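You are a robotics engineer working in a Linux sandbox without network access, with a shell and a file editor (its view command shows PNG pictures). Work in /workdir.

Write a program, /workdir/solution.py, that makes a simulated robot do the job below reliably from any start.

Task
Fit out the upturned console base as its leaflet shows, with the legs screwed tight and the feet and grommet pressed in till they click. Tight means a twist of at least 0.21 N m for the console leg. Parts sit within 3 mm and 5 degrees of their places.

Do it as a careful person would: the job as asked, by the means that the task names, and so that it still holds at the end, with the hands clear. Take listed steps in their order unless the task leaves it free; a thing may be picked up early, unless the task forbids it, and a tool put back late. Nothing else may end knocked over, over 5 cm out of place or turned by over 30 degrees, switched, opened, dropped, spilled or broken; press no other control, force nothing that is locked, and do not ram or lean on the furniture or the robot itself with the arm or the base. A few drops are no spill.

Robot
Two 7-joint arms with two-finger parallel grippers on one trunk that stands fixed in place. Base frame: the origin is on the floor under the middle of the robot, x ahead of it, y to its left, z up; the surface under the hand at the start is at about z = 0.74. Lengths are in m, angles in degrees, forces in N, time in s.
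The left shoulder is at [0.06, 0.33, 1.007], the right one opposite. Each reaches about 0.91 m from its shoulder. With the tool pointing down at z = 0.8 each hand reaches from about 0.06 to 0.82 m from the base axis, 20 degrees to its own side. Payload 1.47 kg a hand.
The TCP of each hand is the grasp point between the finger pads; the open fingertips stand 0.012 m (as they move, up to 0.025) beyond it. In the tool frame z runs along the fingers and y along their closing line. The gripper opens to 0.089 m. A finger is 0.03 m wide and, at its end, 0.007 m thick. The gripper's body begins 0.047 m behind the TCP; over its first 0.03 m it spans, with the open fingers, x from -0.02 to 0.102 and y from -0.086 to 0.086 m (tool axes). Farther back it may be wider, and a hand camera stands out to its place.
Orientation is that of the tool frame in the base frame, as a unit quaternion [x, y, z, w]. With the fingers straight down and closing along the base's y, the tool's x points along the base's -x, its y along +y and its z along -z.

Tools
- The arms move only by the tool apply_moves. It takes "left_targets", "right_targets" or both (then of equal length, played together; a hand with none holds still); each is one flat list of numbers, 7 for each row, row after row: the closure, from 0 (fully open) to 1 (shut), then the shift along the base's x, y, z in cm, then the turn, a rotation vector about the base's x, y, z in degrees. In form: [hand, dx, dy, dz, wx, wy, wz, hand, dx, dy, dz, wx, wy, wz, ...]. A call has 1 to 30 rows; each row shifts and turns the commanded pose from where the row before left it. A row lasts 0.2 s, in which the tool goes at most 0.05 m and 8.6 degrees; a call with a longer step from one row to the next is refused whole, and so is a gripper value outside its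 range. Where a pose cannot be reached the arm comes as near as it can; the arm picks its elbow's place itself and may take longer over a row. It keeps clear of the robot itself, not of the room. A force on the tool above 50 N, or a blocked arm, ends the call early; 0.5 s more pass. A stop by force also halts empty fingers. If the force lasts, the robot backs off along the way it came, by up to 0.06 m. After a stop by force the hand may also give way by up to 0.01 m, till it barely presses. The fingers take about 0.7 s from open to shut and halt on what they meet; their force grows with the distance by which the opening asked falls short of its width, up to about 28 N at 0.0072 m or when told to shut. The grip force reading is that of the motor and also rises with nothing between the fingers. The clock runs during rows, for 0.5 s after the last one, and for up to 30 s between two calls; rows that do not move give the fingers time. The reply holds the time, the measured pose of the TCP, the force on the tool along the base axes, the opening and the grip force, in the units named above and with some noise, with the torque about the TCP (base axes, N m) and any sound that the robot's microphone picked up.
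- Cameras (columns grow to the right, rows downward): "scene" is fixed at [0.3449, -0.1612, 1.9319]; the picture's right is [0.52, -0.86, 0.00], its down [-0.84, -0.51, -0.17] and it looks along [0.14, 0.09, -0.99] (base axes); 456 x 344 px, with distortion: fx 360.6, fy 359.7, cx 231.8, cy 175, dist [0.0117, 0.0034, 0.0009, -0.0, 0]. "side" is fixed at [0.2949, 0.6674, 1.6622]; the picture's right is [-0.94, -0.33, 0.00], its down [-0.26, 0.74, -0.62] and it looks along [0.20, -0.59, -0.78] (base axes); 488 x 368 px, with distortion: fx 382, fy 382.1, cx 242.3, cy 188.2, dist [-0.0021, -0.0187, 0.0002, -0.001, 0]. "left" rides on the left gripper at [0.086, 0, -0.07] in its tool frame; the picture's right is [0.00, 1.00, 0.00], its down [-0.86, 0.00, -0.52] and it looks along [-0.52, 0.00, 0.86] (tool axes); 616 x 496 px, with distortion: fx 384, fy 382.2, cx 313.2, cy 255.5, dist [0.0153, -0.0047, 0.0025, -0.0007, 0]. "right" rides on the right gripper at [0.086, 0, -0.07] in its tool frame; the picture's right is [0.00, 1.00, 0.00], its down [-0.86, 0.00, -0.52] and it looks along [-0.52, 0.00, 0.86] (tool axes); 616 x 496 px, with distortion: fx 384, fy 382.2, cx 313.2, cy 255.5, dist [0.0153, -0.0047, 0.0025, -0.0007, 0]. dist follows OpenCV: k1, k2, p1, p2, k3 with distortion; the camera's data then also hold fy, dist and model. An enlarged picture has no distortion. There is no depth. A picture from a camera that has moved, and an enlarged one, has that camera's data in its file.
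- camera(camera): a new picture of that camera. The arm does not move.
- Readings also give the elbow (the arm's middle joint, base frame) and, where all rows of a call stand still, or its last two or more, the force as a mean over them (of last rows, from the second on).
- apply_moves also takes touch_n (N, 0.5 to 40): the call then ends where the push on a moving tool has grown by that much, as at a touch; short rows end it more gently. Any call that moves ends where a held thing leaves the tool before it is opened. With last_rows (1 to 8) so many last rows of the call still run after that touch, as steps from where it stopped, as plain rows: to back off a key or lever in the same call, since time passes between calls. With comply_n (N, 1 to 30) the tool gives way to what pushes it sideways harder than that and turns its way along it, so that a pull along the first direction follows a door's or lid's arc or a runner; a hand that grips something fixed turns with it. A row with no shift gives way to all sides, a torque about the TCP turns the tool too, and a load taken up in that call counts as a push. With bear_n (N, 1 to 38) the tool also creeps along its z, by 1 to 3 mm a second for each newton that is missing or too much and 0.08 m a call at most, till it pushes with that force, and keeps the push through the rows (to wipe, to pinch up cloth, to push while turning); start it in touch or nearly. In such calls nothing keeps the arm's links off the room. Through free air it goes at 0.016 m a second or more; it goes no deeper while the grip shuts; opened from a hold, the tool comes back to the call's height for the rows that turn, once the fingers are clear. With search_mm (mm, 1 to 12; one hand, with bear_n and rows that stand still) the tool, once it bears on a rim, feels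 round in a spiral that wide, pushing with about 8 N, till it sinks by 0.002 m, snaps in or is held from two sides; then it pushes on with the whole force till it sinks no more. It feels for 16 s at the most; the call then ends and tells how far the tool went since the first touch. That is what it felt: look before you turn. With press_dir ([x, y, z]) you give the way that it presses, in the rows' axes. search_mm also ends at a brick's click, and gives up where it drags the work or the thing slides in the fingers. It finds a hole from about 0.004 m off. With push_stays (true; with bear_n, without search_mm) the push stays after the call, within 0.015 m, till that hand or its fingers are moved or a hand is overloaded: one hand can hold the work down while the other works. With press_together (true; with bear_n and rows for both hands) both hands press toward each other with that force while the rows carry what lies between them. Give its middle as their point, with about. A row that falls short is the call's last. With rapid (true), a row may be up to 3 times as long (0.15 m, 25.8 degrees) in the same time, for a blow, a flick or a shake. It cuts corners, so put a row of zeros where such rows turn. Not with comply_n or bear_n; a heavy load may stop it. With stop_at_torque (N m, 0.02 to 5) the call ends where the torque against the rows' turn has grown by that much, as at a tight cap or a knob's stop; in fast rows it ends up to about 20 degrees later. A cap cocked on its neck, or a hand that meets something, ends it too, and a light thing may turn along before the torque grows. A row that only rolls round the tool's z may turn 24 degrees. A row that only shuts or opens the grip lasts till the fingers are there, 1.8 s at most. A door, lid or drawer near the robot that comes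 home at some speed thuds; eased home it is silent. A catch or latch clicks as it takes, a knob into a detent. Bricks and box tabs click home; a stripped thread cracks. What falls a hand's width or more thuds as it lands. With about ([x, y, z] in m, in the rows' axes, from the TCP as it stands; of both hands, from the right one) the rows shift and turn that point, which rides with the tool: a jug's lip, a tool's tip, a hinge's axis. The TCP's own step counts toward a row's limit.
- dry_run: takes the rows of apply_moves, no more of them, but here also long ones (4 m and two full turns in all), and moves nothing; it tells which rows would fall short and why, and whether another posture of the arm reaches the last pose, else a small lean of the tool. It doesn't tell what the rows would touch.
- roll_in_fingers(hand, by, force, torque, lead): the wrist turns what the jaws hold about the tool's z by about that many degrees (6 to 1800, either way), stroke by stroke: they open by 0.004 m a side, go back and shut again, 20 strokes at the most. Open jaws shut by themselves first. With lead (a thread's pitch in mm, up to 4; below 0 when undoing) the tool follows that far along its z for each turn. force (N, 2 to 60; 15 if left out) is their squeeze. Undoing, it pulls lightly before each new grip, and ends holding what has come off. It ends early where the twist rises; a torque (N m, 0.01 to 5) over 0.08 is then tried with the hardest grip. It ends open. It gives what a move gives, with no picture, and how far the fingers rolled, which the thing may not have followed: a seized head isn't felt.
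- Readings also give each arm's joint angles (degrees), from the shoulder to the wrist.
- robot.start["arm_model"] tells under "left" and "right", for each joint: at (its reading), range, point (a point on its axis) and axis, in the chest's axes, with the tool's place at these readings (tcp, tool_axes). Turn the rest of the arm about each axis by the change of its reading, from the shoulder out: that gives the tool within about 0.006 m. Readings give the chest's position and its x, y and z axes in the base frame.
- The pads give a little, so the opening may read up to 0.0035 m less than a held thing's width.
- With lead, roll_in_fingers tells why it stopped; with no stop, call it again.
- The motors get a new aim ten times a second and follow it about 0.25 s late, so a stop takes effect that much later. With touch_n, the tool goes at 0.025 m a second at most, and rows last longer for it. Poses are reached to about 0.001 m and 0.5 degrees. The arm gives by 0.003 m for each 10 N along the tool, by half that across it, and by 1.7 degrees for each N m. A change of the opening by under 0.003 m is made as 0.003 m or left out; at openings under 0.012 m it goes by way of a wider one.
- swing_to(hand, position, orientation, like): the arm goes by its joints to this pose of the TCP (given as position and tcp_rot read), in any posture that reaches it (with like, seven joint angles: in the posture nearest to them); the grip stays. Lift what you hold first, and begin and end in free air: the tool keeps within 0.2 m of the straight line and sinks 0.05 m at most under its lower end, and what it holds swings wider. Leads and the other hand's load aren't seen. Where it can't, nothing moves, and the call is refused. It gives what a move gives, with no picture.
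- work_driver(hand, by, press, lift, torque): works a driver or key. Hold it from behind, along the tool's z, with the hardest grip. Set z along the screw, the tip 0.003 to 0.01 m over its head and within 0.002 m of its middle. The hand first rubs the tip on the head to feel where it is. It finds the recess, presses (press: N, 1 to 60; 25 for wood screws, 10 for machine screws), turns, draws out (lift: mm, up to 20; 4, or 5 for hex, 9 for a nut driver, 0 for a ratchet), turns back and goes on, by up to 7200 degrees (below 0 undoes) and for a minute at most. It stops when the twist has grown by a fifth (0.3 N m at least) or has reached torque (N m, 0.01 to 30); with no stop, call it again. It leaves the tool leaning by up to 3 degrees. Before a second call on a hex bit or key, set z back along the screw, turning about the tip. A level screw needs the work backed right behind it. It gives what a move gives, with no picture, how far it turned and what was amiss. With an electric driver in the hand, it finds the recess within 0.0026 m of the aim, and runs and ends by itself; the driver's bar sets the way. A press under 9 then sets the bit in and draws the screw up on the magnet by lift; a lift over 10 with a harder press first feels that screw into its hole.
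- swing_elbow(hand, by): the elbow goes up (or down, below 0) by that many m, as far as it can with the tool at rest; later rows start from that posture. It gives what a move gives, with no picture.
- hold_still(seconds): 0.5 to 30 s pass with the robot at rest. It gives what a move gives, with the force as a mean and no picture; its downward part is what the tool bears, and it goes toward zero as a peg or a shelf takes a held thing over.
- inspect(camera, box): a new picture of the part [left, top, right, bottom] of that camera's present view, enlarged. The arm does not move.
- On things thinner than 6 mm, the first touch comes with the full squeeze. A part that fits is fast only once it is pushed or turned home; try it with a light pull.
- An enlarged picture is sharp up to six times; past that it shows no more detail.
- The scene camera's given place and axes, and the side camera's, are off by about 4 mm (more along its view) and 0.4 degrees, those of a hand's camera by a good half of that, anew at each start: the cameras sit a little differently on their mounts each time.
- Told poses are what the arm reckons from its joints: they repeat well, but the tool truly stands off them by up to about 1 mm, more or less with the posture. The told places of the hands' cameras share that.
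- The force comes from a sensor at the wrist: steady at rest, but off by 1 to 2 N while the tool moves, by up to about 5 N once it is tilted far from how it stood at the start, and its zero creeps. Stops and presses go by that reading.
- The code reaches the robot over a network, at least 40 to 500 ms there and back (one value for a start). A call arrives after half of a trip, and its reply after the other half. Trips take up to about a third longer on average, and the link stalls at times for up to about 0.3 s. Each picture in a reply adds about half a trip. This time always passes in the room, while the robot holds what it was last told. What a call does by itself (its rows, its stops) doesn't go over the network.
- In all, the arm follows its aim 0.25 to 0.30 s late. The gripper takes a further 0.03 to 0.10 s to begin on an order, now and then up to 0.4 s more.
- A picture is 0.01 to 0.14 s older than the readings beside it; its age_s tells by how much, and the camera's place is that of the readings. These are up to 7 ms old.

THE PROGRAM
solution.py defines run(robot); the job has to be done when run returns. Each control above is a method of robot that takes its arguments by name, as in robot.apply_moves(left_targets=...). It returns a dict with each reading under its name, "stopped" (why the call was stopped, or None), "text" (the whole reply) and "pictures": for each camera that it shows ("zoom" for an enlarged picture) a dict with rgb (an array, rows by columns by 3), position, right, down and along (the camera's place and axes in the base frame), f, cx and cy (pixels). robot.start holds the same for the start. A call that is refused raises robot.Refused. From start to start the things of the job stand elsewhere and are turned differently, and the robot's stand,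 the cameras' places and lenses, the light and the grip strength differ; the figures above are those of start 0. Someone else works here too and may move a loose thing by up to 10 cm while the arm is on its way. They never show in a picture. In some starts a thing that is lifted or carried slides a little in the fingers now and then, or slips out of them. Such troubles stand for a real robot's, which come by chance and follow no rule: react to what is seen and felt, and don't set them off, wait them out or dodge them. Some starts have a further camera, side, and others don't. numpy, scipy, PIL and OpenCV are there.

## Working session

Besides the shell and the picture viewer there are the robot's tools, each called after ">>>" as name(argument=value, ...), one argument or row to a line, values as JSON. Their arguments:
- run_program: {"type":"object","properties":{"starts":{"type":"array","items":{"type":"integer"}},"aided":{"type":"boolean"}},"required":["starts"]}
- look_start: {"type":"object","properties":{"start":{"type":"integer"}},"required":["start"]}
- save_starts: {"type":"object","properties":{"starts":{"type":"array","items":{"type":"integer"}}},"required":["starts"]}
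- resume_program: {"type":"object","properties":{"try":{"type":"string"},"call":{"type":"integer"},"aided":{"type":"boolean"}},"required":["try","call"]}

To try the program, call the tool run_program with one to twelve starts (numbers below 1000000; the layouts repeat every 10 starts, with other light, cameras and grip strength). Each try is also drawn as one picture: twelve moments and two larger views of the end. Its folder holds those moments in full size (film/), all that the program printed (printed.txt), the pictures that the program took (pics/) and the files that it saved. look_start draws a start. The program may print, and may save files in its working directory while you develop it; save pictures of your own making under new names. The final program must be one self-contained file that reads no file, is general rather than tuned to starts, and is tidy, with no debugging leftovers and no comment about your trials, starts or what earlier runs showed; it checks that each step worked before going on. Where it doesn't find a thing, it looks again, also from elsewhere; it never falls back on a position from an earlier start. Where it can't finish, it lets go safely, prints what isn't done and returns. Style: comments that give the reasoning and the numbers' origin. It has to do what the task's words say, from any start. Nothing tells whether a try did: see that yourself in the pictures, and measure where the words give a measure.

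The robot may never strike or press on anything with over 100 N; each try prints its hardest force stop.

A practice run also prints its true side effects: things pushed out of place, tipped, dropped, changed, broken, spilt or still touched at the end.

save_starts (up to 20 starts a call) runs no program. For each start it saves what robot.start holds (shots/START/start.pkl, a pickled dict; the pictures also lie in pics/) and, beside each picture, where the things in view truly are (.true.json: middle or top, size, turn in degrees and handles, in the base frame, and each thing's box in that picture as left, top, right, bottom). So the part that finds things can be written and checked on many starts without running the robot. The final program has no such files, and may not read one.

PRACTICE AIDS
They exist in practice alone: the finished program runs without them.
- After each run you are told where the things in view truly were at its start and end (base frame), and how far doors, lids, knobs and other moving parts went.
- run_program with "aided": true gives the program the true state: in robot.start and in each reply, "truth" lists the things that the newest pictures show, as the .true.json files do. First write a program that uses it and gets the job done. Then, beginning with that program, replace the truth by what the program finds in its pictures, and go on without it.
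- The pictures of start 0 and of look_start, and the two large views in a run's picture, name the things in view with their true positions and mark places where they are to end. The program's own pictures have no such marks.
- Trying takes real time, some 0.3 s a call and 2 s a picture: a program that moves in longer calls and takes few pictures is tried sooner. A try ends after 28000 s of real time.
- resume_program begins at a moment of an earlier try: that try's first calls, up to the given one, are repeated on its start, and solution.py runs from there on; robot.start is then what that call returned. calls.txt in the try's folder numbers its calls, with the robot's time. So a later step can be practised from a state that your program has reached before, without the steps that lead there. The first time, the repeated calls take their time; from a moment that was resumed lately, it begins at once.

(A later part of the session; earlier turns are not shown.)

```bash
cd /workdir; cat src/f_arm.py src/g_plan.py
```

```text
# ---------------------------------------------------------------- the arms

class Trouble(Exception):
    """A step went wrong in a way that a new look and a new try may mend."""


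class Arm:
    def __init__(self, robot, name, sounds):
        self.robot, self.name, self.side = robot, name, 1 if name == 'left' else -1
        self.reply, self.closure, self.sounds = robot.start, 0.0, sounds
        # What calibration finds: the camera's seat and colour cast, and the base as this arm reckons it.
        self.mount, self.white, self.base = np.eye(4), np.ones(3), None
        # The part in the fingers, and the tool's pose in that part's frame.
        self.part = self.hold = None

        model, chest = robot.start['arm_model'][name], frame(robot.start['chest position'], robot.start['chest axes'])
        self.zero, self.range = np.array(model['at']), np.array(model['range'])
        self.points = carry(chest, np.array(model['point']))
        self.axes = np.array(model['axis']) @ chest[:3, :3].T
        self.axes /= np.linalg.norm(self.axes, axis=1, keepdims=True)
        self.home = chest @ frame(model['tcp'], model['tool_axes'])
        # Parked, the hand is above all that stands on the bench and out of the other arm's way.
        self.parked = downward(0.40, self.side * 0.33, 1.05, 0)

    def chain(self, angles):
        """For rows of joint angles: the tool's poses, and a point on each joint's axis and that axis."""
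        pose = np.tile(np.eye(4), (len(angles), 1, 1))
        points, axes = [], []
        for point, axis, change in zip(self.points, self.axes, np.radians(angles - self.zero).T):
            points.append(pose[:, :3, :3] @ point + pose[:, :3, 3])
            axes.append(pose[:, :3, :3] @ axis)
            joint = np.tile(np.eye(4), (len(angles), 1, 1))
            joint[:, :3, :3] = Rotation.from_rotvec(np.outer(change, axis)).as_matrix()
            joint[:, :3, 3] = point - joint[:, :3, :3] @ point
            pose = pose @ joint
        return pose @ self.home, np.stack(points, 1), np.stack(axes, 1)

    def solve(self, poses, angles):
        """Joint angles near the given ones that reach the poses, and whether they do. The third joint stays."""
        angles, used = np.array(angles, float), [0, 1, 3, 4, 5]
        for _ in range(14):
            tool, points, axes = self.chain(angles)
            error = np.c_[poses[:, :3, 3] - tool[:, :3, 3], 0.25 * (poses[:, :3, 2] - tool[:, :3, 2])]
            slopes = np.concatenate([np.cross(axes, tool[:, None, :3, 3] - points),
                                     0.25 * np.cross(axes, tool[:, None, :3, 2])], 2)[:, used]
            change = np.linalg.solve(slopes @ slopes.transpose(0, 2, 1) + 2e-5 * np.eye(5), slopes @ error[..., None])
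            change = np.degrees(change[..., 0])
            angles[:, used] += change / np.maximum(1, np.abs(change).max(1, keepdims=True) / 25)
        tool, points, axes = self.chain(angles)
        across = np.sum(np.cross(tool[:, :3, 0], poses[:, :3, 0]) * axes[:, 6], 1)
        roll = np.degrees(np.arctan2(across, np.sum(tool[:, :3, 0] * poses[:, :3, 0], 1)))
        angles[:, 6] = (angles[:, 6] + roll + 180) % 360 - 180
        inside = np.all((angles > self.range[:, 0] + 3) & (angles < self.range[:, 1] - 3), 1)
        return angles, inside & (np.linalg.norm(error, axis=1) < 0.5 * MM)

    def wall_gap(self, angles, bench):
        """How far elbow, forearm and wrist stay from the wall, as balls on the arm's outer side."""
        _, points, axes = self.chain(angles)
        elbow, wrist = points[:, 3], points[:, 4]
        balls = [(elbow + self.side * 0.085 * axes[:, 3], 0.06), (wrist + self.side * 0.04 * axes[:, 5], 0.045),
                 (0.8 * wrist + 0.2 * elbow + self.side * 0.07 * axes[:, 5], 0.04), (wrist, 0.055)]
        return np.min([middle[:, 1] - radius for middle, radius in balls], axis=0) - bench.wall

    def postures(self, poses, bench):
        """Joint angles for working at each of these poses, and the strain of that: infinite where the arm can't."""
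        poses = np.reshape(poses, (-1, 4, 4))
        angles, strain = np.zeros((len(poses), 7)), np.full(len(poses), np.inf)
        wrists = poses[:, :3, 3] - 0.247 * poses[:, :3, 2]
        # Past these lines the arm would come near the other, parked one, or near the trunk.
        todo = np.flatnonzero((np.minimum(self.side * wrists[:, 1], self.side * poses[:, 1, 3]) > -0.14) & (wrists[:, 0] > 0.24))
        for swivel in (0, -35, 35):
            if len(todo) == 0:
                break
            reach = wrists[todo] - self.points[1]
            guess = np.tile([0.0, 15, swivel, 100, 0, 65, 0], (len(todo), 1))
            guess[:, 0] = np.degrees(np.arctan2(reach[:, 1], reach[:, 0])) * self.axes[0, 2] - swivel
            found, reached = self.solve(poses[todo], guess)
            # Short straight moves from there need room at each joint's ends, a bent elbow and a bent wrist.
            reached &= np.all((found > self.range[:, 0] + 14) & (found < self.range[:, 1] - 14), axis=1)
            reached &= (found[:, 3] > 36) & (found[:, 5] > 9)
            clear = self.wall_gap(found, bench) > 0.015
            cost = np.abs(found[:, [4, 6]]) @ [1 / 90, 1 / 180] + 1 / np.maximum(found[:, [3, 5]], 1) @ [60, 20]
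            angles[todo], strain[todo] = found, np.where(reached & clear, cost, np.inf)
            todo = todo[reached & ~clear]
        return angles, strain

    def read(self, what):
        return np.array(self.reply[f'{self.name}_{what}'])

    @property
    def pose(self):
        return frame(self.read('position'), Rotation.from_quat(self.read('tcp_rot')).as_matrix().T)

    @property
    def opening(self):
        return float(self.read('grip_width'))

    @property
    def held(self):
        """The pose of the part in the fingers."""
        return self.pose @ inverse(self.hold)

    def body(self):
        """Points all over the hand and what it holds, in the tool frame."""
        points = hand_points(round(self.opening / MM))
        return np.vstack([points, carry(inverse(self.hold), self.part.shape.surface)]) if self.part else points

    def call(self, control, may_stop=False, **arguments):
        """Runs a control, notes what was heard, and tells whether it was stopped."""
        self.reply = control(**arguments)
        self.sounds.extend(line for line in self.reply['text'].splitlines() if line.startswith('heard'))
        LOGCALL(self, control, arguments)
        # The thinnest thing that is gripped is 12 mm.
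        if self.part and (self.opening < 6 * MM or 'left the' in (self.reply['stopped'] or '')):
            kind, self.part = self.part.kind, None
            raise Trouble(f'the {kind} slipped out of the {self.name} hand')
        if self.reply['stopped'] and not may_stop:
            raise Trouble(self.reply['stopped'])
        return bool(self.reply['stopped'])

    def rows(self, steps, **options):
        """Plays steps (m and degrees, base axes), each as one row; a guarded or bearing call may stop early."""
        for first in range(0, len(steps), 30):
            rows = [[self.closure, *(100 * step[:3]), *step[3:]] for step in np.array(steps[first:first + 30], float)]
            if self.call(self.robot.apply_moves, bool(options), **{f'{self.name}_targets': np.ravel(rows).tolist()}, **options):
                return True
        return False

    def move(self, goal, speed=0.12, **options):
        """Goes straight to the goal."""
        offset, twist = step_between(self.pose, goal)
        count = int(np.ceil(max(np.linalg.norm(offset) / (0.2 * speed), np.linalg.norm(twist) / 8) - 0.005))
        return self.rows([np.r_[offset, twist] / count for _ in range(count)], **options)

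    def bear(self, newtons, seconds):
        """Pushes along the tool with this force. It gives way sideways, or the bending arm would jam the part."""
        self.rows([np.zeros(6)] * round(seconds / 0.2), bear_n=newtons, comply_n=2)

    def jaws(self, opening):
        closure = float(np.clip(1 - opening / WIDEST, 0, 1))
        if closure != self.closure:
            self.closure = closure
            self.rows([np.zeros(6)])

    def rest(self):
        """Lets the arm come to rest: at the end of a fast move it is still a millimetre or two behind."""
        self.call(self.robot.hold_still, seconds=0.5)

    def swing_to(self, pose, angles):
        self.call(self.robot.swing_to, hand=self.name, position=pose[:3, 3].tolist(),
                  orientation=Rotation.from_matrix(pose[:3, :3]).as_quat().tolist(), like=angles.tolist())

    def travel(self, goal, bench):
        """Goes up into free air, swings over, and comes down to the goal; goes straight if that is near."""
        # Free air begins above the height of a plinth board, wherever someone may have put one.
        relief = np.maximum(bench.relief(), bench.level + 0.062)
        near, far, body = widened(relief, 0.01), widened(relief, 0.024), self.body()

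        def in_the_clear(pose, room):
            while (found := headroom(far, pose, body)[0]) < room - 1e-4:
                # Only the wall is too high to rise above.
                pose = (shift(y=0.01) if found < -0.5 else shift(z=room - found)) @ pose
            return pose

        def swing(pose, angles, splits):
            way = np.linspace(self.read('joint angles'), angles, 25)
            path = self.chain(way)[0]
            bow = np.linalg.norm(path[:, :3, 3] - np.linspace(path[0, :3, 3], path[-1, :3, 3], 25), axis=1).max()
            sag = min(path[0, 2, 3], path[-1, 2, 3]) - path[:, 2, 3].min()
            gaps = self.wall_gap(way, bench)
            # swing_to itself allows a bow of 0.2 m and a sag of 0.05 m.
            if bow < 0.17 and sag < 0.04 and headroom(near, path, body).min() > 0.004 and gaps.min() >= min(gaps[0], gaps[-1], 0.008):
                # A long swing may be refused where its halves are not.
                with suppress(self.robot.Refused):
                    return self.swing_to(pose, angles)
            if splits == 0:
                raise Trouble(f'the {self.name} arm finds no free way')
            via = in_the_clear(path[12], 0.03)
            options, reached = self.solve(np.array([via] * 3), way[12] + np.outer([0, -20, 20], [-1, 0, 1, 0, 0, 0, 0]))
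            swing(via, options[np.argmax(np.minimum(self.wall_gap(options, bench), 0.015) + reached)], splits - 1)
            swing(pose, angles, splits - 1)

        angles, strain = self.postures(goal, bench)
        if not np.isfinite(strain[0]):
            raise Trouble(f'the {self.name} arm does not reach {goal[:3, 3].round(3)}')
        if np.any(apart(self.pose, goal) > (0.06, 20)):
            over = in_the_clear(goal, 0.015)
            self.move(in_the_clear(self.pose, 0.015))
            swing(over, self.solve(over[None], angles)[0][0], 4)
            self.rest()
        self.move(goal)

    def look(self, at=None):
        """A view of the hand's camera; enlarged round these points, if any are given."""
        self.rest()
        if at is None:
            reply = self.robot.camera(camera=self.name)
        else:
            lens = self.robot.start['pictures'][self.name]
            local = carry(inverse(self.pose @ CAMERA), at)
            pixels = local[:, :2] / np.maximum(local[:, 2:], 0.01) * lens['f'] + [lens['cx'], lens['cy']]
            size = np.array(lens['rgb'].shape[1::-1])
            half = size / 2 * np.clip(np.max((np.ptp(pixels, axis=0) + 80) / size), 0.3, 1)
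            middle = np.clip((pixels.min(axis=0) + pixels.max(axis=0)) / 2, half, size - half)
            reply = self.robot.inspect(camera=self.name, box=np.r_[middle - half, middle + half].astype(int).tolist())
        picture, = reply['pictures'].values()
        fingers = [carry(self.pose, corners) for corners in finger_solids(self.opening)]
        LOGPIC(self, picture, fingers, reply)
        # The picture's own place differs by a millimetre or so from what follows from the tool's told pose.
        # Going by the tool keeps what is seen and where the hand is sent in one frame.
        return View(picture, self.pose @ CAMERA, fingers, self.mount, self.white)


# ---------------------------------------------------------------- planning

@dataclass(eq=False)
class Seat:
    kind: str
    place: np.ndarray  # the part's pose in the base's frame once it is home
    entry: float  # how far above that it begins to go in
    rest: float  # how far above that it stops until it is pressed or screwed

    def __str__(self):
        x, y = self.place[:2, 3]
        return ' '.join(['far'] * int(x > 0) + ['near'] * int(x < 0) + ['left'] * int(y > 0) + ['right'] * int(y < 0) + [self.kind])


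def leaflet_seats():
    """The seats in the leaflet's order. The heights follow from the shapes: a plate's boss ends 14 mm above
    the base and a leg 60 mm above that; a leg has 5 mm of thread, and a click takes about 1.5 mm."""
    def over_studs(kind, height, entry, rest):
        return [Seat(kind, shift(x * MM, y * MM, height * MM) @ turn(z=90), entry * MM, rest * MM)
                for x, y in sorted(STUDS, key=lambda stud: stud[1])]

    boards = [Seat('plinth', shift(side * 82.5 * MM, 0, 31 * MM) @ turn(z=side * 90), 51 * MM, 0) for side in (1, -1)]
    return ([Seat('grommet', shift(z=-2 * MM), 13 * MM, 1.5 * MM)] + over_studs('plate', 3.5, 24, 0)
            + over_studs('leg', 44, 10, 5) + boards + over_studs('foot', 75, 10, 1.5))


class Planner:
    """Chooses how to get a part to a seat. A gripped part goes on by one of four routes: into the seat, upright
    onto the bench to be gripped anew, into the other hand, or, out of a tight corner, just aside."""

    def __init__(self, bench, arms, seat):
        self.bench, self.arms, self.seat, self.reliefs = bench, arms, seat, {}
        self.home = (bench.base @ seat.place)[:3, 3]
        self.strains = {arm: self.strain_over(arm, [self.home])[0] for arm in arms}

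    def strain_over(self, arm, spots):
        """The arm's strain when it works on each of these spots from above."""
        return arm.postures([downward(*spot[:2], self.bench.level + 0.07, 0) for spot in spots], self.bench)[1]

    def crowding(self, tool, width, opening, without=None):
        """A cost for how near the hand comes to other things on its way in to this pose; infinite if it meets one."""
        if without not in self.reliefs:
            self.reliefs[without] = [widened(self.bench.relief(without), margin * MM) for margin in (2, 6, 10, 20)]
        way = [tool @ shift(z=-back) for back in (0, 0.015, 0.03, 0.05, 0.09)]
        for heights, cost in zip(self.reliefs[without], (np.inf, 3, 1, 0.3)):
            if headroom(heights, tool, hand_points(width))[0] < MM or headroom(heights, way, hand_points(opening)).min() < MM:
                return cost
        return 0

    def easiest(self, poses, hands, costs=0.0, without=None):
        """Of these poses of a part, the one that is easiest for the hands (arm, hold, width) on it, or None."""
        poses = np.reshape(poses, (-1, 4, 4))
        costs = costs + sum(arm.postures(poses @ hold @ shift(z=-back), self.bench)[1] / 2
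                            for arm, hold, _ in hands for back in (0, 0.06))
        least, best = np.inf, None
        for index in np.argsort(costs):
            if costs[index] >= least:
                break
            cost = costs[index] + sum(self.crowding(poses[index] @ hold, width, width + PLAY, without) for _, hold, width in hands)
            if cost < least:
                least, best = cost, poses[index]
        return best

    def into_seat(self, arm, part, hold, width):
        """The part's pose at home, turned as suits the arm."""
        home = arm.base @ self.seat.place
        # The bench's map and this arm's own reckoning differ a little in height.
        slack = shift(z=2 * MM)
        pose = self.easiest([slack @ home @ turn(z=spin) for spin in SPINS.get(self.seat.kind, ROUND)], [(arm, hold, width)], without=part)
        return None if pose is None else inverse(slack) @ pose

    def onto_bench(self, arm, part, hold, width, lie=np.eye(4)):
        """A pose on a free spot of the bench, near the seat and in reach of an arm that serves the seat."""
        free = self.bench.bare & (self.bench.relief(part) < self.bench.level + MM)
        room = (ndimage.distance_transform_edt(free) * CELL)[::10, ::10]
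        spots, room = GRID[::10, ::10][room > 0.035], room[room > 0.035]
        strains = {one: self.strain_over(one, spots) for one in self.arms}
        costs = np.min([self.strains[one] + strains[one] for one in self.arms], axis=0) / 2 + strains[arm] / 4
        costs += 4 * np.linalg.norm(spots[:, :2] - self.home[:2], axis=1) - 40 * np.minimum(room, 0.07)

        ground, poses, fares = widened(~free, 0.012) * 2, [], []
        for index in np.argsort(costs)[:40]:
            turned = np.array([part.shape.resting(shift(*spots[index]) @ turn(z=spin) @ lie, self.bench.level) for spin in ROUND])
            fitting = turned[headroom(ground, turned, part.shape.surface) > 0]
            poses, fares = poses + list(fitting), fares + [costs[index]] * len(fitting)
        return self.easiest(poses, [(arm, hold, width)], np.array(fares), part)

    def aside(self, arm, part, hold, width):
        """The same, with the part lying as it lay."""
        return self.onto_bench(arm, part, hold, width, shift(*-part.pose[:3, 3]) @ part.pose)

    def into_other_hand(self, arm, part, hold, width):
        """A pose between the arms at which the hands face each other evenly, and the other hand's grip."""
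        other, = (one for one in self.arms if one is not arm)
        grips = second_grips(part.kind, hold, width)
        for grip in grips[::1 + len(grips) // 8]:
            facing = Rotation.align_vectors([[0, -arm.side, 0]], [hold[:3, 2] - grip.tool[:3, 2]])[0].as_rotvec(degrees=True)
            poses = [shift(0.42, 0, self.bench.level + height) @ turn(y=roll) @ turn(*facing)
                     for height in (0.14, 0.2) for roll in ROUND]
            pose = self.easiest(poses, [(arm, hold, width), (other, grip.tool, grip.width)], without=part)
            if pose is not None:
                return pose, other, grip
        return None

    def options(self, arm, part, grips):
        """The grips that this arm reaches on the part, each with its routes and a first estimate of the cost."""
        tools = part.pose @ np.array([grip.tool for grip in grips])
        lean, slope = 180 - tilt_of(tools), np.degrees(np.arcsin(np.clip(np.abs(tools[:, 2, 1]), 0, 1)))
        usable = np.flatnonzero((lean < 65) & (slope < 40))
        strains = sum(arm.postures(tools[usable] @ shift(z=-back), self.bench)[1] / 2 for back in (0, 0.09))
        # If the other arm doesn't serve the seat, it has to stand the part on the bench first.
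        detour = 4 * sum(strain == np.inf for other, strain in self.strains.items() if other is not arm)
        for index, strain in zip(usable, strains):
            grip = grips[index]
            cost = (strain + (lean[index] / 60) ** 2 + (slope[index] / 25) ** 2
                    - 0.12 * grip.bite - 0.03 * (grip.opening - grip.width))
            if grip.fitting:
                yield cost, grip, Planner.into_seat
            if abs(grip.pitch) <= 60:
                yield cost + 6 + (grip.pitch / 60) ** 2, grip, Planner.onto_bench
            if abs(grip.pitch) >= 75:
                yield cost + 11 + detour - abs(grip.pitch) / 90, grip, Planner.into_other_hand
            yield cost + 20, grip, Planner.aside

    def choose(self, arms, parts, bias):
        """The cheapest arm, part, grip and route. Bias adds a cost for a part and the tool's pose on it."""
        grips = {part: grips_for(part.kind) + list(rough_grips(part)) for part in parts}
        options = [(cost + bias(part, part.pose @ grip.tool), arm, part, grip, route) for arm in arms for part in parts
                   for cost, grip, route in self.options(arm, part, grips[part]) if cost < np.inf]
        least, best, works = np.inf, None, {}
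        for cost, arm, part, grip, route in sorted(options, key=lambda option: option[0]):
            if cost >= least:
                break
            # Grips that differ only by a turn about a round part's axis go on alike.
            alike = grip.tool[slice(3) if part.kind in SPINS else 2].round(4).flat
            case = arm, route, grip.width, grip.bite, *((part, grip) if route is Planner.aside else alike)
            if works.get(case, True):
                cost += self.crowding(part.pose @ grip.tool, grip.width, grip.opening, part)
                if cost < least and case not in works:
                    works[case] = route(self, arm, part, grip.tool, grip.width) is not None
                if cost < least and works[case]:
                    least, best = cost, (arm, part, grip, route)
        if best is None:
            raise Trouble(f'no {self.seat.kind} is ' + ('in reach' if parts else 'to be seen'))
        LOG('choose', self.seat, best[0].name, DESC(best[1].pose), best[3].__name__, f'cost {least:.1f}', GRIP(best[2], best[1]), len(works))
        return best
```

```bash
cd /workdir; cat src/a_geom.py src/b_shapes.py src/e_hand.py
```

```text
import itertools
from collections import Counter
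from contextlib import suppress
from dataclasses import dataclass
from functools import cache, cached_property

import cv2
import numpy as np
from scipy import ndimage
from scipy.optimize import least_squares
from scipy.spatial import ConvexHull
from scipy.spatial.distance import cdist
from scipy.spatial.transform import Rotation

MM = 0.001
UP = np.array([0.0, 0.0, 1.0])


# ---------------------------------------------------------------- poses (4 x 4 matrices)

def shift(x=0.0, y=0.0, z=0.0):
    pose = np.eye(4)
    pose[:3, 3] = x, y, z
    return pose


def turn(x=0.0, y=0.0, z=0.0):
    """A turn by a rotation vector in degrees."""
    pose = np.eye(4)
    pose[:3, :3] = cv2.Rodrigues(np.radians([x, y, z]))[0]
    return pose


def frame(origin, axes):
    """The pose with this origin and these x, y and z axes, which may be rounded."""
    return shift(*origin) @ turn(*Rotation.from_matrix(np.transpose(axes)).as_rotvec(degrees=True))


def inverse(pose):
    return np.linalg.inv(pose)


def carry(pose, points):
    """Points (n x 3) in the frame that the pose, or each of a stack of poses, is given in."""
    return points @ np.swapaxes(pose[..., :3, :3], -1, -2) + pose[..., None, :3, 3]


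def step_between(start, end):
    """The shift (m) and the rotation vector (degrees), in base axes, from one pose to another."""
    twist = Rotation.from_matrix(end[:3, :3] @ start[:3, :3].T).as_rotvec(degrees=True)
    return end[:3, 3] - start[:3, 3], twist


def apart(one, other):
    """The distance (m) and the angle (degrees) between two poses."""
    return np.linalg.norm(step_between(one, other), axis=1)


def heading_of(pose):
    return np.degrees(np.arctan2(pose[1, 0], pose[0, 0]))


def tilt_of(pose):
    return np.degrees(np.arccos(np.clip(pose[..., 2, 2], -1, 1)))


def lattice(x, y, z):
    """All combinations of these coordinates (mm), as points."""
    return np.array(list(itertools.product(x, y, z))) * MM


def downward(x, y, z, heading, lean=0.0):
    """A tool pose with the fingers down and the camera's side toward the heading.
    A lean above 0 swings the fingers toward the heading, which raises the camera."""
    return shift(x, y, z) @ turn(z=heading) @ turn(y=-lean) @ turn(x=180)


# ---------------------------------------------------------------- shapes

def lathe(*profile, at=(0, 0)):
    """The corners of a round body about z, from (radius, height) pairs in mm."""
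    angles = np.linspace(0, 2 * np.pi, 48 if profile[0][0] > 10 else 16, endpoint=False)
    return np.array([[at[0] + radius * np.cos(a), at[1] + radius * np.sin(a), height]
                     for radius, height in profile for a in angles]) * MM


def skin(solids, spacing):
    """Points all over the surfaces of convex solids, about this far apart."""
    points = []
    for corners in solids:
        for triangle in corners[ConvexHull(corners).simplices]:
            steps = int(np.ptp(triangle, axis=0).max() / spacing) + 1
            shares = [(a, b, steps - a - b) for a in range(steps + 1) for b in range(steps + 1 - a)]
            points.append(shares @ triangle / steps)
    points = np.vstack(list(solids) + points)
    return points[np.unique(np.rint(points / spacing), axis=0, return_index=True)[1]]


def faces_of(corners):
    """The planes (outward normal, offset) that bound a convex solid."""
    return np.unique(ConvexHull(corners).equations.round(6), axis=0)


def in_sight(points, eye, solids, swell):
    """Which points the eye sees past these convex solids, given by their planes and swollen by this much."""
    seen = np.ones(len(points), bool)
    for planes in solids:
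        outside = points[seen] @ planes[:, :3].T + planes[:, 3] - swell
        rate = (eye - points[seen]) @ planes[:, :3].T + 1e-12
        enters = np.where(rate < 0, -outside / rate, 0).max(axis=1)
        leaves = np.where(rate > 0, -outside / rate, 1).min(axis=1)
        seen[seen] = enters >= leaves
    return seen


class Shape:
    """A union of convex solids, with the rims of its holes, as points along its edges."""

    def __init__(self, solids, rims=(), spacing=3 * MM):
        self.solids, self.planes, rows = solids, list(map(faces_of, solids)), []

        def add(start, end, one_face, other_face):
            length = np.linalg.norm(end - start)
            count = max(1, round(length / spacing))
            for share in (np.arange(count) + 0.5) / count:
                rows.append([start + share * (end - start), (end - start) / length, one_face, other_face])

        for corners in solids:
            hull = ConvexHull(corners)
            for face, neighbours in enumerate(hull.neighbors):
                for opposite, other in enumerate(neighbours):
                    normals = hull.equations[[face, other], :3]
                    if other > face and normals[0] @ normals[1] < 0.9999:
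                        add(*corners[np.delete(hull.simplices[face], opposite)], *normals)
        for rim, facing in rims:
            for start, end in zip(rim, np.roll(rim, 1, axis=0)):
                add(start, end, facing * UP, facing * UP / 2)
        self.points, self.tangents, *self.faces = np.swapaxes(rows, 0, 1)
        self.sharp = np.sum(self.faces[0] * self.faces[1], axis=1) < 0.75
        self.corners = np.vstack(solids)

    @cached_property
    def surface(self):
        return skin(self.solids, 6 * MM)

    def edges(self, eye):
        """Which edge points an eye at this place sees, and which of them lie on a solid's outline."""
        rays = eye - self.points
        one, other = (np.sum(normals * rays, axis=1) > 0 for normals in self.faces)
        seen = np.flatnonzero((one != other) | (one & self.sharp))
        if len(self.planes) > 1:
            # Shrunk a little, the solids do not hide their own edges.
            seen = seen[in_sight(self.points[seen], eye, self.planes, -0.1 * MM)]
        return seen, (one != other)[seen]

    def lowest(self, pose):
        return carry(pose, self.corners)[:, 2].min()

    def resting(self, pose, height):
        """The pose, raised or lowered till the shape rests on a level at that height."""
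        return shift(z=height - self.lowest(pose)) @ pose


STUDS = [(x, y) for x in (45, -45) for y in (95, -95)]
BASE = Shape([lattice((-90, 90), (-140, 140), (-0.2, 0))] + [lathe((4, 0), (4, 24), at=stud) for stud in STUDS],
             [(lathe((18.2, 0)), 1)]
             + [(lathe((3.3, 0), at=(x, y + side)), 1) for x, y in STUDS for side in (-22, 22)], spacing=6 * MM)
SHAPES = {
    'grommet': Shape([lathe((22, 2), (22, 11)), lathe((16, -11), (18, -9), (18, 2))],
                     [(lathe((14, 11)), 1), (lathe((14, -11)), -1)]),
    'plate': Shape([lattice((-31, 31), (-19, 19), (-3.5, 1.5)), lathe((14, 1.5), (14, 10.5))]
                   + [lathe((2, -10.5), (3, -9.5), (3, -3.5), at=(x, 0)) for x in (-22, 22)],
                   [(lathe((4.4, 10.5)), 1), (lathe((4.4, -3.5)), -1)]),
    'leg': Shape([lathe((16, -30), (16, -18)), lathe((16, -18), (16, 28), (14, 30))],
                 [(lathe((4.3, -30)), -1), (lathe((9.1, 30)), 1)]),
    'plinth': Shape([lattice((-135, 135), (-6, 6), (-31, 31))]
                    + [lathe((20.5, -8), (20.5, 2), at=(x, 37.5)) for x in (-95, 95)]
                    + [lattice((x - 8, x + 8), (6, 18.5), (-8, 2)) for x in (-95, 95)]
                    + [lattice((x - 15, x + 15), (6, 7.5), (-16, 10)) for x in (-95, 95)],
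                    [(lathe((16.5, 5 * up - 3), at=(x, 37.5)), up) for x in (-95, 95) for up in (1, -1)], spacing=6 * MM),
    'foot': Shape([lathe((21, -1), (21, 9), (19, 11)), lathe((7, -11), (8, -10), (8, -1))]),
}


# ---------------------------------------------------------------- the hand and its grips

WIDEST = 0.0888
# The jaws open at least this many mm wider than a part to pass over it.
PLAY = 10
CAMERA = frame([0.086, 0, -0.07], [[0, 1, 0], [-0.856, 0, -0.517], [-0.517, 0, 0.856]])
# The gripper's body, the box on its back, the camera on its strut and the wrist, each about 3 mm oversize.
PALM = [np.vstack([lattice((-21, 21), (-54, 54), [-46]), lattice((-39, 39), (-52, 52), [-150])]),
        lattice((-58, -33), (-18, 18), (-118, -72)),
        np.vstack([lattice([x], (-17, 17), [z]) for x, z in ((99, -59), (112, -83), (30, -130), (30, -108), (71, -76))]),
        lathe((42, -288), (50, -150))]


def fingertip(opening):
    """How far the fingertips stand beyond the TCP. The fingers ride on 55 mm links, which
    gives the stated 12 mm when open and 25 mm at the most."""
    return np.sqrt(0.055 ** 2 - (opening / 2 - 0.009) ** 2) - 0.030


def finger_solids(opening):
    """Pad, back and linkage of each finger, in the tool frame, as measured in side views."""
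    half, tip = opening / 2 / MM, fingertip(opening) / MM
    finger = [lattice((-15, 15), (half, half + 7), (tip - 39, tip)),
              lattice((-8, 8), (half + 7, half + 13.5), (tip - 45, tip - 9)),
              np.vstack([lattice((-14.5, 14.5), (half + 2, half + 18), (tip - 56, tip - 41)),
                         lattice((-14.5, 14.5), (13, 30), (-60, -50))]),
              np.vstack([lattice((-7, 7), (half + 8, half + 20), (tip - 56, tip - 42)),
                         lattice((-7, 7), (45, 54 + 0.75 * half), (tip - 75, tip - 65))])]
    return [corners * [1, side, 1] for corners in finger for side in (1, -1)]


@cache
def hand_points(millimetres):
    """Points all over the hand at this opening."""
    return np.vstack([skin(finger_solids(millimetres * MM), 4 * MM), skin(PALM, 11 * MM)])


@dataclass(eq=False)
class Grip:
    tool: np.ndarray  # the tool's pose in the part's frame
    width: int  # mm between the pads
    opening: int  # mm between the pads on the way in
    bite: float  # mm that the tips pass the middle of what they pinch
    pitch: float  # degrees between the fingers and the way down into the part's seat; NaN for a rough grip
    fitting: bool  # whether the part can go into its seat in this grip


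ROUND, ALONG, ACROSS = range(-180, 180, 15), (0, 180), (90, 270)
RINGS = [(-95, 37.5, -3), (95, 37.5, -3)]
# Where each kind can be pinched: whether it can be fitted so, width, places, headings, pitches and bites.
# A part is fitted straight from above, with the tips 1.5 mm or more clear of what they would meet.
# A board is held off its middle, so that the camera sees a ring.
PINCHES = {
    'grommet': [(True, 44, [(0, 0, 6.5)], ROUND, [0], [2.5]),
                (False, 44, [(0, 0, 6.5)], ROUND, ROUND, [3, 7, 12]),
                (False, 36, [(0, 0, -4)], ROUND, [180], [4]),
                (False, 36, [(0, 0, -4)], ROUND, [-165, 165], [1])],
    'plate': [(True, 28, [(0, 0, 6)], ROUND, [0], [3]),
              (False, 38, [(0, 0, -1)], ALONG, ROUND, [-8, -6, -4, -2, 0, 3, 6, 10]),
              (False, 62, [(0, 0, -1)], ACROSS, ROUND, [-8, -6, -4, -2, 0, 3, 6, 10])],
    'leg': [(True, 32, [(0, 0, 18)], ROUND, [0], [4, 8, 13]),
            (False, 32, [(0, 0, 14), (0, 0, 3), (0, 0, -12)], ROUND, ROUND, [3, 7, 12])],
    'plinth': [(True, 12, [(30, 0, 20)], [0], [0], [8, 14]),
               (True, 12, [(-30, 0, 20)], [180], [0], [8, 14]),
               (False, 12, [(-30, 0, 20), (30, 0, 20)], ALONG, [-20, 0, 20], [8]),
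               (False, 12, [(-30, 0, -20), (30, 0, -20)], ALONG, [180], [4, 12]),
               (False, 41, RINGS, [90], range(-135, 0, 15), [7, 12]),
               (False, 41, RINGS, [270], range(15, 136, 15), [7, 12])],
    'foot': [(True, 42, [(0, 0, 5)], ROUND, [0], [2.5, 4, 8, 12]),
             (False, 42, [(0, 0, 5)], ROUND, ROUND, [3, 7, 12]),
             (False, 16, [(0, 0, -6)], ROUND, [180], [3])],
}


@cache
def grips_for(kind):
    return [Grip(downward(*np.multiply(place, MM), heading, pitch) @ shift(z=bite * MM - fingertip(width * MM)),
                 width, width + play, bite, pitch, fitting)
            for fitting, width, *choices in PINCHES[kind]
            for place, heading, pitch, bite, play in itertools.product(*choices, (PLAY, 2 * PLAY))
            if bite > 0 or 30 <= abs(pitch) <= 150]


def rough_grips(part):
    """Level pinches on whatever the part offers as it lies, with no regard to its faces. Friction holds
    it as long as the two places that the pads touch are about opposite, here within 25 degrees."""
    points = carry(part.pose, skin(part.shape.solids, 2 * MM))
    for heading, lean, bite in itertools.product(ROUND, (0, 20, 35, 50), (-6, -3, 0, 4, 8)):
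        tips = downward(*part.pose[:3, 3], heading_of(part.pose) + heading, lean) @ shift(z=bite * MM)
        x, y, z = carry(inverse(tips), points).T / MM
        between, near = ((np.abs(x) < 15 + margin) & (z < margin) for margin in (-2, 2))
        if not between.any() or np.ptp(y[near]) > min(np.ptp(y[between]) + 2, WIDEST / MM - PLAY):
            continue
        low, high = y[between].min(), y[between].max()
        one, other = (np.c_[x, z][between & (np.abs(y - pad) < 0.3)] for pad in (low, high))
        if cdist(one, other).min() < 0.47 * (high - low):
            width = round(high - low)
            tool = tips @ shift(0, (low + high) / 2 * MM, -fingertip(width * MM))
            yield Grip(inverse(part.pose) @ tool, width, width + PLAY, bite, np.nan, False)


def second_grips(kind, hold, width):
    """The fitting grips that the other hand can take while one holds the part, the deepest first."""
    holder = [ConvexHull(corners).equations
              for corners in PALM + finger_solids(width * MM) + finger_solids((width + PLAY) * MM)]
    free = []
    for grip in grips_for(kind):
        if grip.fitting and grip.opening == grip.width + PLAY:
            points = carry(inverse(hold) @ grip.tool, hand_points(grip.opening)[::2])
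            if all((points @ planes[:, :3].T + planes[:, 3]).max(axis=1).min() > 3 * MM for planes in holder):
                free.append(grip)
    return sorted(free, key=lambda grip: -grip.bite)
```

```bash
cd /workdir; cat src/c_vision.py; cat build.py hooks.py resume.py f1.py dev.py
```

```text
# ---------------------------------------------------------------- pictures

COLOURS = 'green', 'wood', 'brass', 'red', 'dark', 'light'


def sample(image, pixels):
    """The image's values at these pixels (rows x columns x 2); zero outside it."""
    return cv2.remap(image, pixels.astype(np.float32), None, cv2.INTER_LINEAR)


class View:
    """A picture of a hand's camera, without distortion, with the fingers masked out."""

    def __init__(self, picture, told, fingers, mount, white):
        self.lens = np.array([[picture['f'], 0, picture['cx']],
                              [0, picture.get('fy', picture['f']), picture['cy']], [0, 0, 1]])
        self.told, self.camera, self.fingers = told, told @ mount, list(map(faces_of, fingers))
        self.eye = self.camera[:3, 3]
        rgb = picture['rgb'] if 'dist' not in picture else cv2.undistort(picture['rgb'], self.lens, picture['dist'])
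        self.rgb, self.clipped = (rgb / white).astype(np.float32), (rgb[..., 0] > 248) & (rgb[..., 2] < 235)
        self.zoom = picture['f'] / 384

        hidden = self.silhouette(fingers, np.eye(4))
        hidden[[0, -1]] = hidden[:, [0, -1]] = 1
        self.clear = 1 - cv2.dilate(hidden, np.ones((int(9 * self.zoom),) * 2)).astype(np.float32)

        # Slopes of brightness and of two colour differences, relative to the local brightness.
        # Colour counts more: a grey foot is about as bright as the green bench.
        red, green, blue = cv2.split(self.rgb)
        blur = 0.9 * self.zoom ** 0.5
        grey = (red + green + blue) / 3
        layers = cv2.merge([cv2.GaussianBlur(grey, (0, 0), blur),
                            cv2.GaussianBlur(2.5 * (green - (red + blue) / 2), (0, 0), 1.5 * blur),
                            cv2.GaussianBlur(0.7 * (red - blue), (0, 0), 1.5 * blur)])
        self.level = cv2.GaussianBlur(grey, (0, 0), 3 * blur) + 20
        self.slopes = [cv2.Sobel(layers, -1, *order, scale=1 / 8) for order in ((1, 0), (0, 1))]

    @cached_property
    def colours(self):
        """A mask for each of COLOURS. The limits lie between the materials' log colour ratios once
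        the base is made white: bench (0.11, 0.05), plywood (0.06, 0.5), brass (0.37, 1.2),
        grommet and plinth (-0.02, 0.45), steel and black or grey plastic (0, 0)."""
        red, green, blue = cv2.split(np.log(cv2.GaussianBlur(self.rgb, (0, 0), 1.5) + 8))
        tint, warmth = green - (red + blue) / 2, red - blue
        bench, grey = (tint > 0.05) & (warmth < 0.28), (tint <= 0.05) & (warmth < 0.22)
        # Light is told from dark by the bench or, where that is out of view, by the white base.
        light = green > (np.median(green[bench]) + 0.25 if bench.mean() > 0.05 else np.percentile(green, 90) - 0.45)
        # A board's top edge can be redder than the camera is able to show.
        reddish = ((tint <= 0.03) & (warmth >= 0.22)) | (self.clipped & (tint < 0.1) & (warmth > 0.12))
        return np.dstack([bench, (tint > 0.03) & (tint < 0.17) & (warmth >= 0.28), (tint >= 0.17) & (warmth > 0.6),
                          reddish, grey & ~light, grey & light]).astype(np.float32)

    def project(self, points):
        """The pixels of these points, and how many pixels a metre spans there."""
        local = (points - self.eye) @ self.camera[:3, :3]
        depth = np.maximum(local[..., 2], 0.005)
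        return local[..., :2] / depth[..., None] * self.lens.diagonal()[:2] + self.lens[:2, 2], self.lens[0, 0] / depth

    def shows(self, points):
        return sample(self.clear, self.project(points)[0][None])[0] > 0.9

    def silhouette(self, solids, pose):
        mask = np.zeros(self.rgb.shape[:2], np.uint8)
        for corners in solids:
            pixels = self.project(carry(pose, corners))[0]
            cv2.fillConvexPoly(mask, cv2.convexHull(pixels.round().astype(np.int32)), 1)
        return mask

    def edges(self, shape, pose):
        """The shape's edge points that this view shows: place, pixel, scale, the edge's
        normal in the picture, and whether the point lies on an outline."""
        seen, outline = shape.edges((self.eye - pose[:3, 3]) @ pose[:3, :3])
        points = carry(pose, shape.points[seen])
        pixels, scale = self.project(points)
        along = self.project(points + MM * shape.tangents[seen] @ pose[:3, :3].T)[0] - pixels
        length = np.linalg.norm(along, axis=1)
        normals = along[:, ::-1] * [1, -1] / (length[:, None] + 1e-9)
        keep = self.shows(points)
        # Where the fingers are in the picture, a point may still lie in front of them.
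        masked = ~keep & np.all((pixels > 8) & (pixels < np.array(self.clear.shape[::-1]) - 8), axis=1)
        if masked.any():
            keep[masked] = in_sight(points[masked], self.eye, self.fingers, 1.5 * MM)
        keep &= length > 0.25 * MM * scale
        return points[keep], pixels[keep], scale[keep], normals[keep], outline[keep]

    def contrast(self, pixels, normals, outline):
        """At pixels (n x m x 2): the slope across each of the n edges, and how surely (0 to 1)
        an edge of that direction lies there."""
        right, down = (sample(slope, pixels) for slope in self.slopes)
        # Brightness counts less on outlines, where shadows and the sheen of round things would mislead.
        gains = np.where(outline[:, None, None], [0.45, 1, 1], [1, 0.5, 1])
        u, v = (np.float32(part[:, None, None] * gains) for part in normals.T)
        across, along = np.sum((right * u + down * v) ** 2, axis=2), np.sum((right * v - down * u) ** 2, axis=2)
        # The grain of a picture gives slopes of about 1 % a pixel.
        grain = (0.01 * sample(self.level, pixels) / self.zoom ** 0.5) ** 2
        return np.sqrt(across), across / (across + 4 * along + grain + 1e-6)

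    def match(self, pixels, scale, normals, outline, reach):
        """How far along its normal (m) each edge point is from the likeliest edge, and how sure that edge is."""
        steps = np.linspace(-2.5, 2.5, 21)
        width = np.maximum(reach * scale, 0.7)
        probes = pixels[:, None] + (width[:, None] * steps)[..., None] * normals[:, None]
        slope, sure = self.contrast(probes, normals, outline)
        before, here, after = slope[:, :-2], slope[:, 1:-1], slope[:, 2:]
        merit = sure[:, 1:-1] * (here >= before) * (here > after) * np.exp(-steps[1:-1] ** 2 / 4)
        best = np.arange(len(pixels)), np.argmax(merit * here ** 0.3, axis=1)
        between = (before[best] - after[best]) / (2 * (before[best] + after[best] - 2 * here[best]) - 1e-9)
        return (steps[best[1] + 1] + 0.25 * np.clip(between, -1, 1)) * width / scale, merit[best]


def fit(shape, pose, views, give, reaches=(3, 2, 1.3, 0.8, 0.6, 0.6), pivot=np.eye(4)):
    """Moves the shape's edges onto those in the views, looking less far (mm) in each round.
    Give is how far the pose may be off (mm, degrees) along and about the axes of the pivot, a frame
    on the shape. Returns the pose and the share of its edges that the views bear out."""
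    spring = 0.6 * MM / (np.array(give) * np.repeat([MM, np.pi / 180], 3))
    gone, support = np.zeros(6), 0.0
    for reach in reaches:
        hinge, rows, gaps, merits, weights = pose @ pivot, [], [], [], []
        for view in views:
            points, pixels, scale, normals, outline = view.edges(shape, pose)
            if len(points) < 10:
                continue
            gap, merit = view.match(pixels, scale, normals, outline, reach * MM)
            slant = np.sum(normals * (pixels - view.lens[:2, 2]), axis=1) / view.lens[0, 0]
            way = np.c_[normals, -slant] @ view.camera[:3, :3].T @ hinge[:3, :3]
            rows.append(np.c_[way, np.cross(carry(inverse(hinge), points), way)])
            gaps.append(gap), merits.append(merit), weights.append(np.where(outline, 1, 0.5))
        if not rows:
            return pose, 0.0
        rows, gaps, merits, weights = map(np.concatenate, (rows, gaps, merits, weights))
        change = np.zeros(6)
        for _ in range(4):
            trust = weights * merits / (1 + ((gaps - rows @ change) / (0.5 * reach * MM)) ** 2)
            change = np.linalg.solve(rows.T * trust @ rows + np.diag(spring ** 2),
                                     rows.T * trust @ gaps - spring ** 2 * gone)
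        gone += change
        pose = hinge @ shift(*change[:3]) @ turn(*np.degrees(change[3:])) @ inverse(pivot)
        support = np.average(merits, weights=weights)
    return pose, support


def search(shape, poses, offsets, views, keep=2):
    """Tries each pose at each offset, and returns those that put most of the edges on edges."""
    tried = []
    for pose in poses:
        score = np.zeros(len(offsets))
        for view in views:
            edges = view.edges(shape, pose)
            points, _, _, normals, outline = (values[::1 + len(values) // 60] for values in edges)
            if len(points):
                score += view.contrast(view.project(points[:, None] + offsets)[0], normals, outline)[1].mean(axis=0)
        tried.append((score.max(), shift(*offsets[score.argmax()]) @ pose))
    return [pose for _, pose in sorted(tried, key=lambda item: -item[0])[:keep]]


def calibrate(views, base):
    """The camera's true seat on its mount and the base's pose, from views of the base with the
    hand turned in different ways. The base lies level, at a height that is known from touch."""
    sightings = []
    for view in views:
        pose, support = fit(BASE, base, [view], reaches=(6, 4, 3, 2, 1.3, 0.8, 0.6, 0.6), give=(10, 10, 5, 1, 1, 3))
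        if support > 0.55:
            points, pixels, scale = view.edges(BASE, pose)[:3]
            sightings.append((view, carry(inverse(pose), points[::5]), pixels[::5], scale[::5, None]))

    def poses(x):
        return shift(*x[:3] * MM) @ turn(*x[3:6]), base @ shift(*x[6:8] * MM) @ turn(z=x[8])

    def misfit(x):
        mount, placed = poses(x)
        # The told seat is off by about 2.5 mm and 0.25 degrees.
        errors = [0.5 * x[:3] / 2.5, 0.5 * x[3:6] / 0.25]
        for view, points, pixels, scale in sightings:
            moved = carry(view.camera @ inverse(view.told @ mount) @ placed, points)
            errors.append(np.ravel((view.project(moved)[0] - pixels) / scale / MM))
        return np.concatenate(errors)

    result = least_squares(misfit, np.zeros(9), loss='soft_l1', f_scale=0.5)
    return (*poses(result.x), len(sightings), np.std(result.fun))


import glob,sys,re
src=''.join(open(f).read() for f in sorted(glob.glob('/workdir/src/?_*.py')))
if sys.argv[1]=='final':
    src=''.join(l for l in src.splitlines(True) if not re.search(r'\bLOG\w*\(',l))
else:
    src+=open('/workdir/hooks.py').read()+f'MAXTROUBLE={sys.argv[1]}\n'+''.join(open(f).read() for f in sys.argv[2:])
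compile(src,'s','exec');open('/workdir/solution.py','w').write(src);print(len(src.splitlines()),'lines')


# ---- development hooks
import pickle as _pickle, traceback as _tb
np.set_printoptions(precision=1, suppress=True, linewidth=200)
_S = dict(calls=0, pics=0, t=0.0, troubles=0)
_KIND = {'cable grommet': 'grommet', 'leg plate': 'plate', 'console leg': 'leg', 'plinth board': 'plinth', 'glide foot': 'foot'}
_log = open('log.txt', 'w', buffering=1)
_calls = open('mycalls.txt', 'w', buffering=1)
def DESC(T): return f'{T[:3,3]*1000} h{heading_of(T):.1f} t{tilt_of(T):.1f}'
def OFF(A, B):
    d = inverse(A) @ B
    return f'{d[:3,3]*1000}{Rotation.from_matrix(d[:3,:3]).as_rotvec(degrees=True)}'
def GRIP(g, p):
    T = p.pose @ g.tool
    return f'w{g.width}/{g.opening} bite{g.bite} pitch{g.pitch} lean{180-tilt_of(T):.0f} slope{np.degrees(np.arcsin(T[2,1])):.0f} h{heading_of(T):.0f}'
def ERR(arm, kind, pose):
    T = [t for t in (_S.get('truth') or []) if _KIND.get(t['name']) == kind]
    if not T: return ''
    c = (pose @ shift(y=0.026 * (kind == 'plinth')))[:3, 3]
    t = min(T, key=lambda t: np.linalg.norm(c - t['centre']))
    return f"err {(c - t['centre']) * 1000} dt {tilt_of(pose) - t['tilt']:.0f}"
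def LOG(*a):
    line = ' '.join(' '.join(map(str, (f"{_S['t']:.0f}s c{_S['calls']} p{_S['pics']}", *a))).split())
    if line != _S.get('last'): print(line, file=_log)
    _S['last'] = line
def LOGCALL(arm, control, args):
    _S['calls'] += 1; r = arm.reply; _S['t'] = r['t']
    extra = [l for l in r['text'].split('\n') if not l.startswith(('t:', 'left', 'right', 'chest'))]
    a = {k: (len(v) // 7 if 'targets' in k else v) for k, v in args.items() if k not in ('position', 'orientation', 'like', 'hand')}
    print(_S['calls'], r['t'], arm.name, a or 'swing', DESC(arm.pose), 'w', round(arm.opening * 1000, 1), 'F', arm.read('force'), arm.read('joint angles').round(), extra or '', file=_calls)
    if any(l.startswith('heard') and 'snap' not in l for l in extra): LOG('  HEARD', extra)
    elif r['stopped'] and not any(w in r['stopped'] for w in ('as much as was asked', 'torque asked', 'sank and bears')): LOG('  STOPPED', r['stopped'])
def LOGPIC(arm, picture, fingers, reply):
    _S['truth'] = reply.get('truth')
    _S['calls'] += 1; _S['pics'] += 1; _S['t'] = arm.reply['t']
    d = dict(picture, fingers=fingers, mount=arm.mount, white=arm.white, tool=arm.pose, width=arm.opening, hand=arm.name, truth=_S['truth'],
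             hold=arm.hold if arm.part else None, kind=arm.part and arm.part.kind, base=arm.base, call=_S['calls'])
    d['rgb'] = cv2.imencode('.png', d['rgb'])[1]
    _pickle.dump(d, open(f"p{_S['pics']:03d}.pkl", 'wb'))
def STATE(job):
    B = job.bench
    return dict(fixed=B.fixed, base=B.base, bare=B.bare, open=B.open, wall=B.wall, parts=[(p.kind, p.pose, p.fitted) for p in B.parts],
                arms=[(a.mount, a.white, a.base, a.closure) for a in job.arms], call=_S['calls'], pics=_S['pics'])
def LOGDONE(job, seat):
    LOG('DONE', seat)
    import gzip; _pickle.dump(STATE(job), gzip.open(f"state{_S['calls']}.gz", 'wb', 1))
def LOGTROUBLE(job, setback):
    _S['troubles'] += 1
    LOG('TROUBLE', setback, '<', ' '.join(f.name for f in _tb.extract_tb(setback.__traceback__)))
    import gzip; _pickle.dump(STATE(job), gzip.open(f"state{_S['calls']}.gz", 'wb'))
    if _S['troubles'] >= MAXTROUBLE: raise SystemError('too many troubles')
import faulthandler as _fh
_fh.dump_traceback_later(12000, exit=True, file=_log)

def restore(robot, f):
    import gzip
    s = _pickle.load(gzip.open(f, 'rb')); start = _pickle.load(open(f"/workdir/shots/{int(f.split('start')[1].split('/')[0]) % 10}/start.pkl", 'rb'))
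    robot.start = dict(start, **{k: v for k, v in robot.hold_still(seconds=0.5).items() if k != 'pictures'})
    J = Job(robot); B = J.bench = Bench(s['base'])
    B.fixed, B.bare, B.open, B.wall = s['fixed'], s['bare'], s['open'], s['wall']; B.parts = [Part(*p) for p in s['parts']]
    for a, x in zip(J.arms, s['arms']): a.mount, a.white, a.base, a.closure = x
    _S['calls'], _S['pics'] = s['call'] + 1, s['pics']
    return J
# replay a survey: f1.py STATE first last
import dev
from dev import *
dev.USETOOL=True
f=sys.argv[1];J=job_of(f);R=f.rsplit('/',1)[0]
views=[view(f'{R}/p{k:03d}.pkl') for k in range(int(sys.argv[2]),int(sys.argv[3])+1)]
B=J.bench
if __name__=='__main__':
    t0=time.time();B.find_parts(views,J.counts);print(time.time()-t0)
import pickle,numpy as np,cv2,glob,sys,time
from mont import mont
np.set_printoptions(precision=2,suppress=True,linewidth=170)
import os
for f in sorted(glob.glob('/workdir/src/?_*.py')): exec(compile(open(f).read(),f,'exec'))
def ld(f):
    import gzip
    d=pickle.load((gzip.open if f.endswith('gz') else open)(f,'rb'))
    if 'rgb' in d and d['rgb'].ndim<3: d['rgb']=cv2.imdecode(d['rgb'],1)
    return d
def view(f,mount=None,white=None):
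    p=ld(f);mount=p.get('mount',np.eye(4)) if mount is None else mount;white=p.get('white',np.ones(3)) if white is None else white
    told=p['tool']@CAMERA if USETOOL else frame(p['position'],[p['right'],p['down'],p['along']])
    return View(p,told,[carry(p['tool'],c) for c in finger_solids(p.get('width',0.0888))],mount,white)
USETOOL=False
def draw(v,items,im=None,gain=1.0):
    im=np.clip(v.rgb[...,::-1]*gain,0,255).astype(np.uint8).copy() if im is None else im
    for sh,T in items:
        P,px,s,n,o=v.edges(sh,T)
        for (u,w),oo in zip(px,o): cv2.circle(im,(int(round(u*16)),int(round(w*16))),10,(0,0,255) if oo else (0,255,255),-1,cv2.LINE_AA,4)
    return im
def desc(T): return f'{T[:3,3]*1000} head {heading_of(T):.1f} tilt {tilt_of(T):.1f}'
def dataset(R):
    i=int(R.split('start')[1]);from tr import truth
    T=truth(i%10);by=[t for t in T if t['name']=='console base'][0]['centre'][1];out={}
    for h in('left','right'):
        z=np.load(f'{R}/touch_{h}.npy')[1,0]-fingertip(0)
        vs=[view(f'{R}/cal_{h}{k}.pkl') for k in range(5)]
        m,b,n,e=calibrate(vs,shift(0.585,by,z))
        w=[np.median(v.rgb[(v.silhouette(BASE.solids[:1],b)>0)&(v.clear>0.5)],0) for v in vs]
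        white=np.mean(w,0);white/=white.mean()
        out[h]=dict(m=m,b=b,n=n,e=e,w=np.array(w),white=white,views=[view(f'{R}/sv_{h}{k}.pkl',m,white) for k in range(6)],cal=[view(f'{R}/cal_{h}{k}.pkl',m,white) for k in range(5)])
    return T,out
DESC=desc
def LOG(*a): print(*a)

def GRIP(g,p):
    T=p.pose@g.tool
    return f'w{g.width}/{g.opening} bite{g.bite} pitch{g.pitch} lean{180-tilt_of(T):.0f} slope{np.degrees(np.arcsin(T[2,1])):.0f} h{heading_of(T):.0f}'

class FakeRobot:
    class Refused(Exception): pass
    def __init__(s,i): s.start=ld(f'/workdir/shots/{i%10}/start.pkl')
def job_of(f):
    s=ld(f);J=Job(FakeRobot(int(f.split('start')[1].split('/')[0])));B=J.bench=Bench(s['base'])
    B.fixed,B.bare,B.open,B.wall=s['fixed'],s['bare'],s['open'],s['wall'];B.parts=[Part(*p) for p in s['parts']]
    for a,x in zip(J.arms,s['arms']): a.mount,a.white,a.base,a.closure=x
    return J
```

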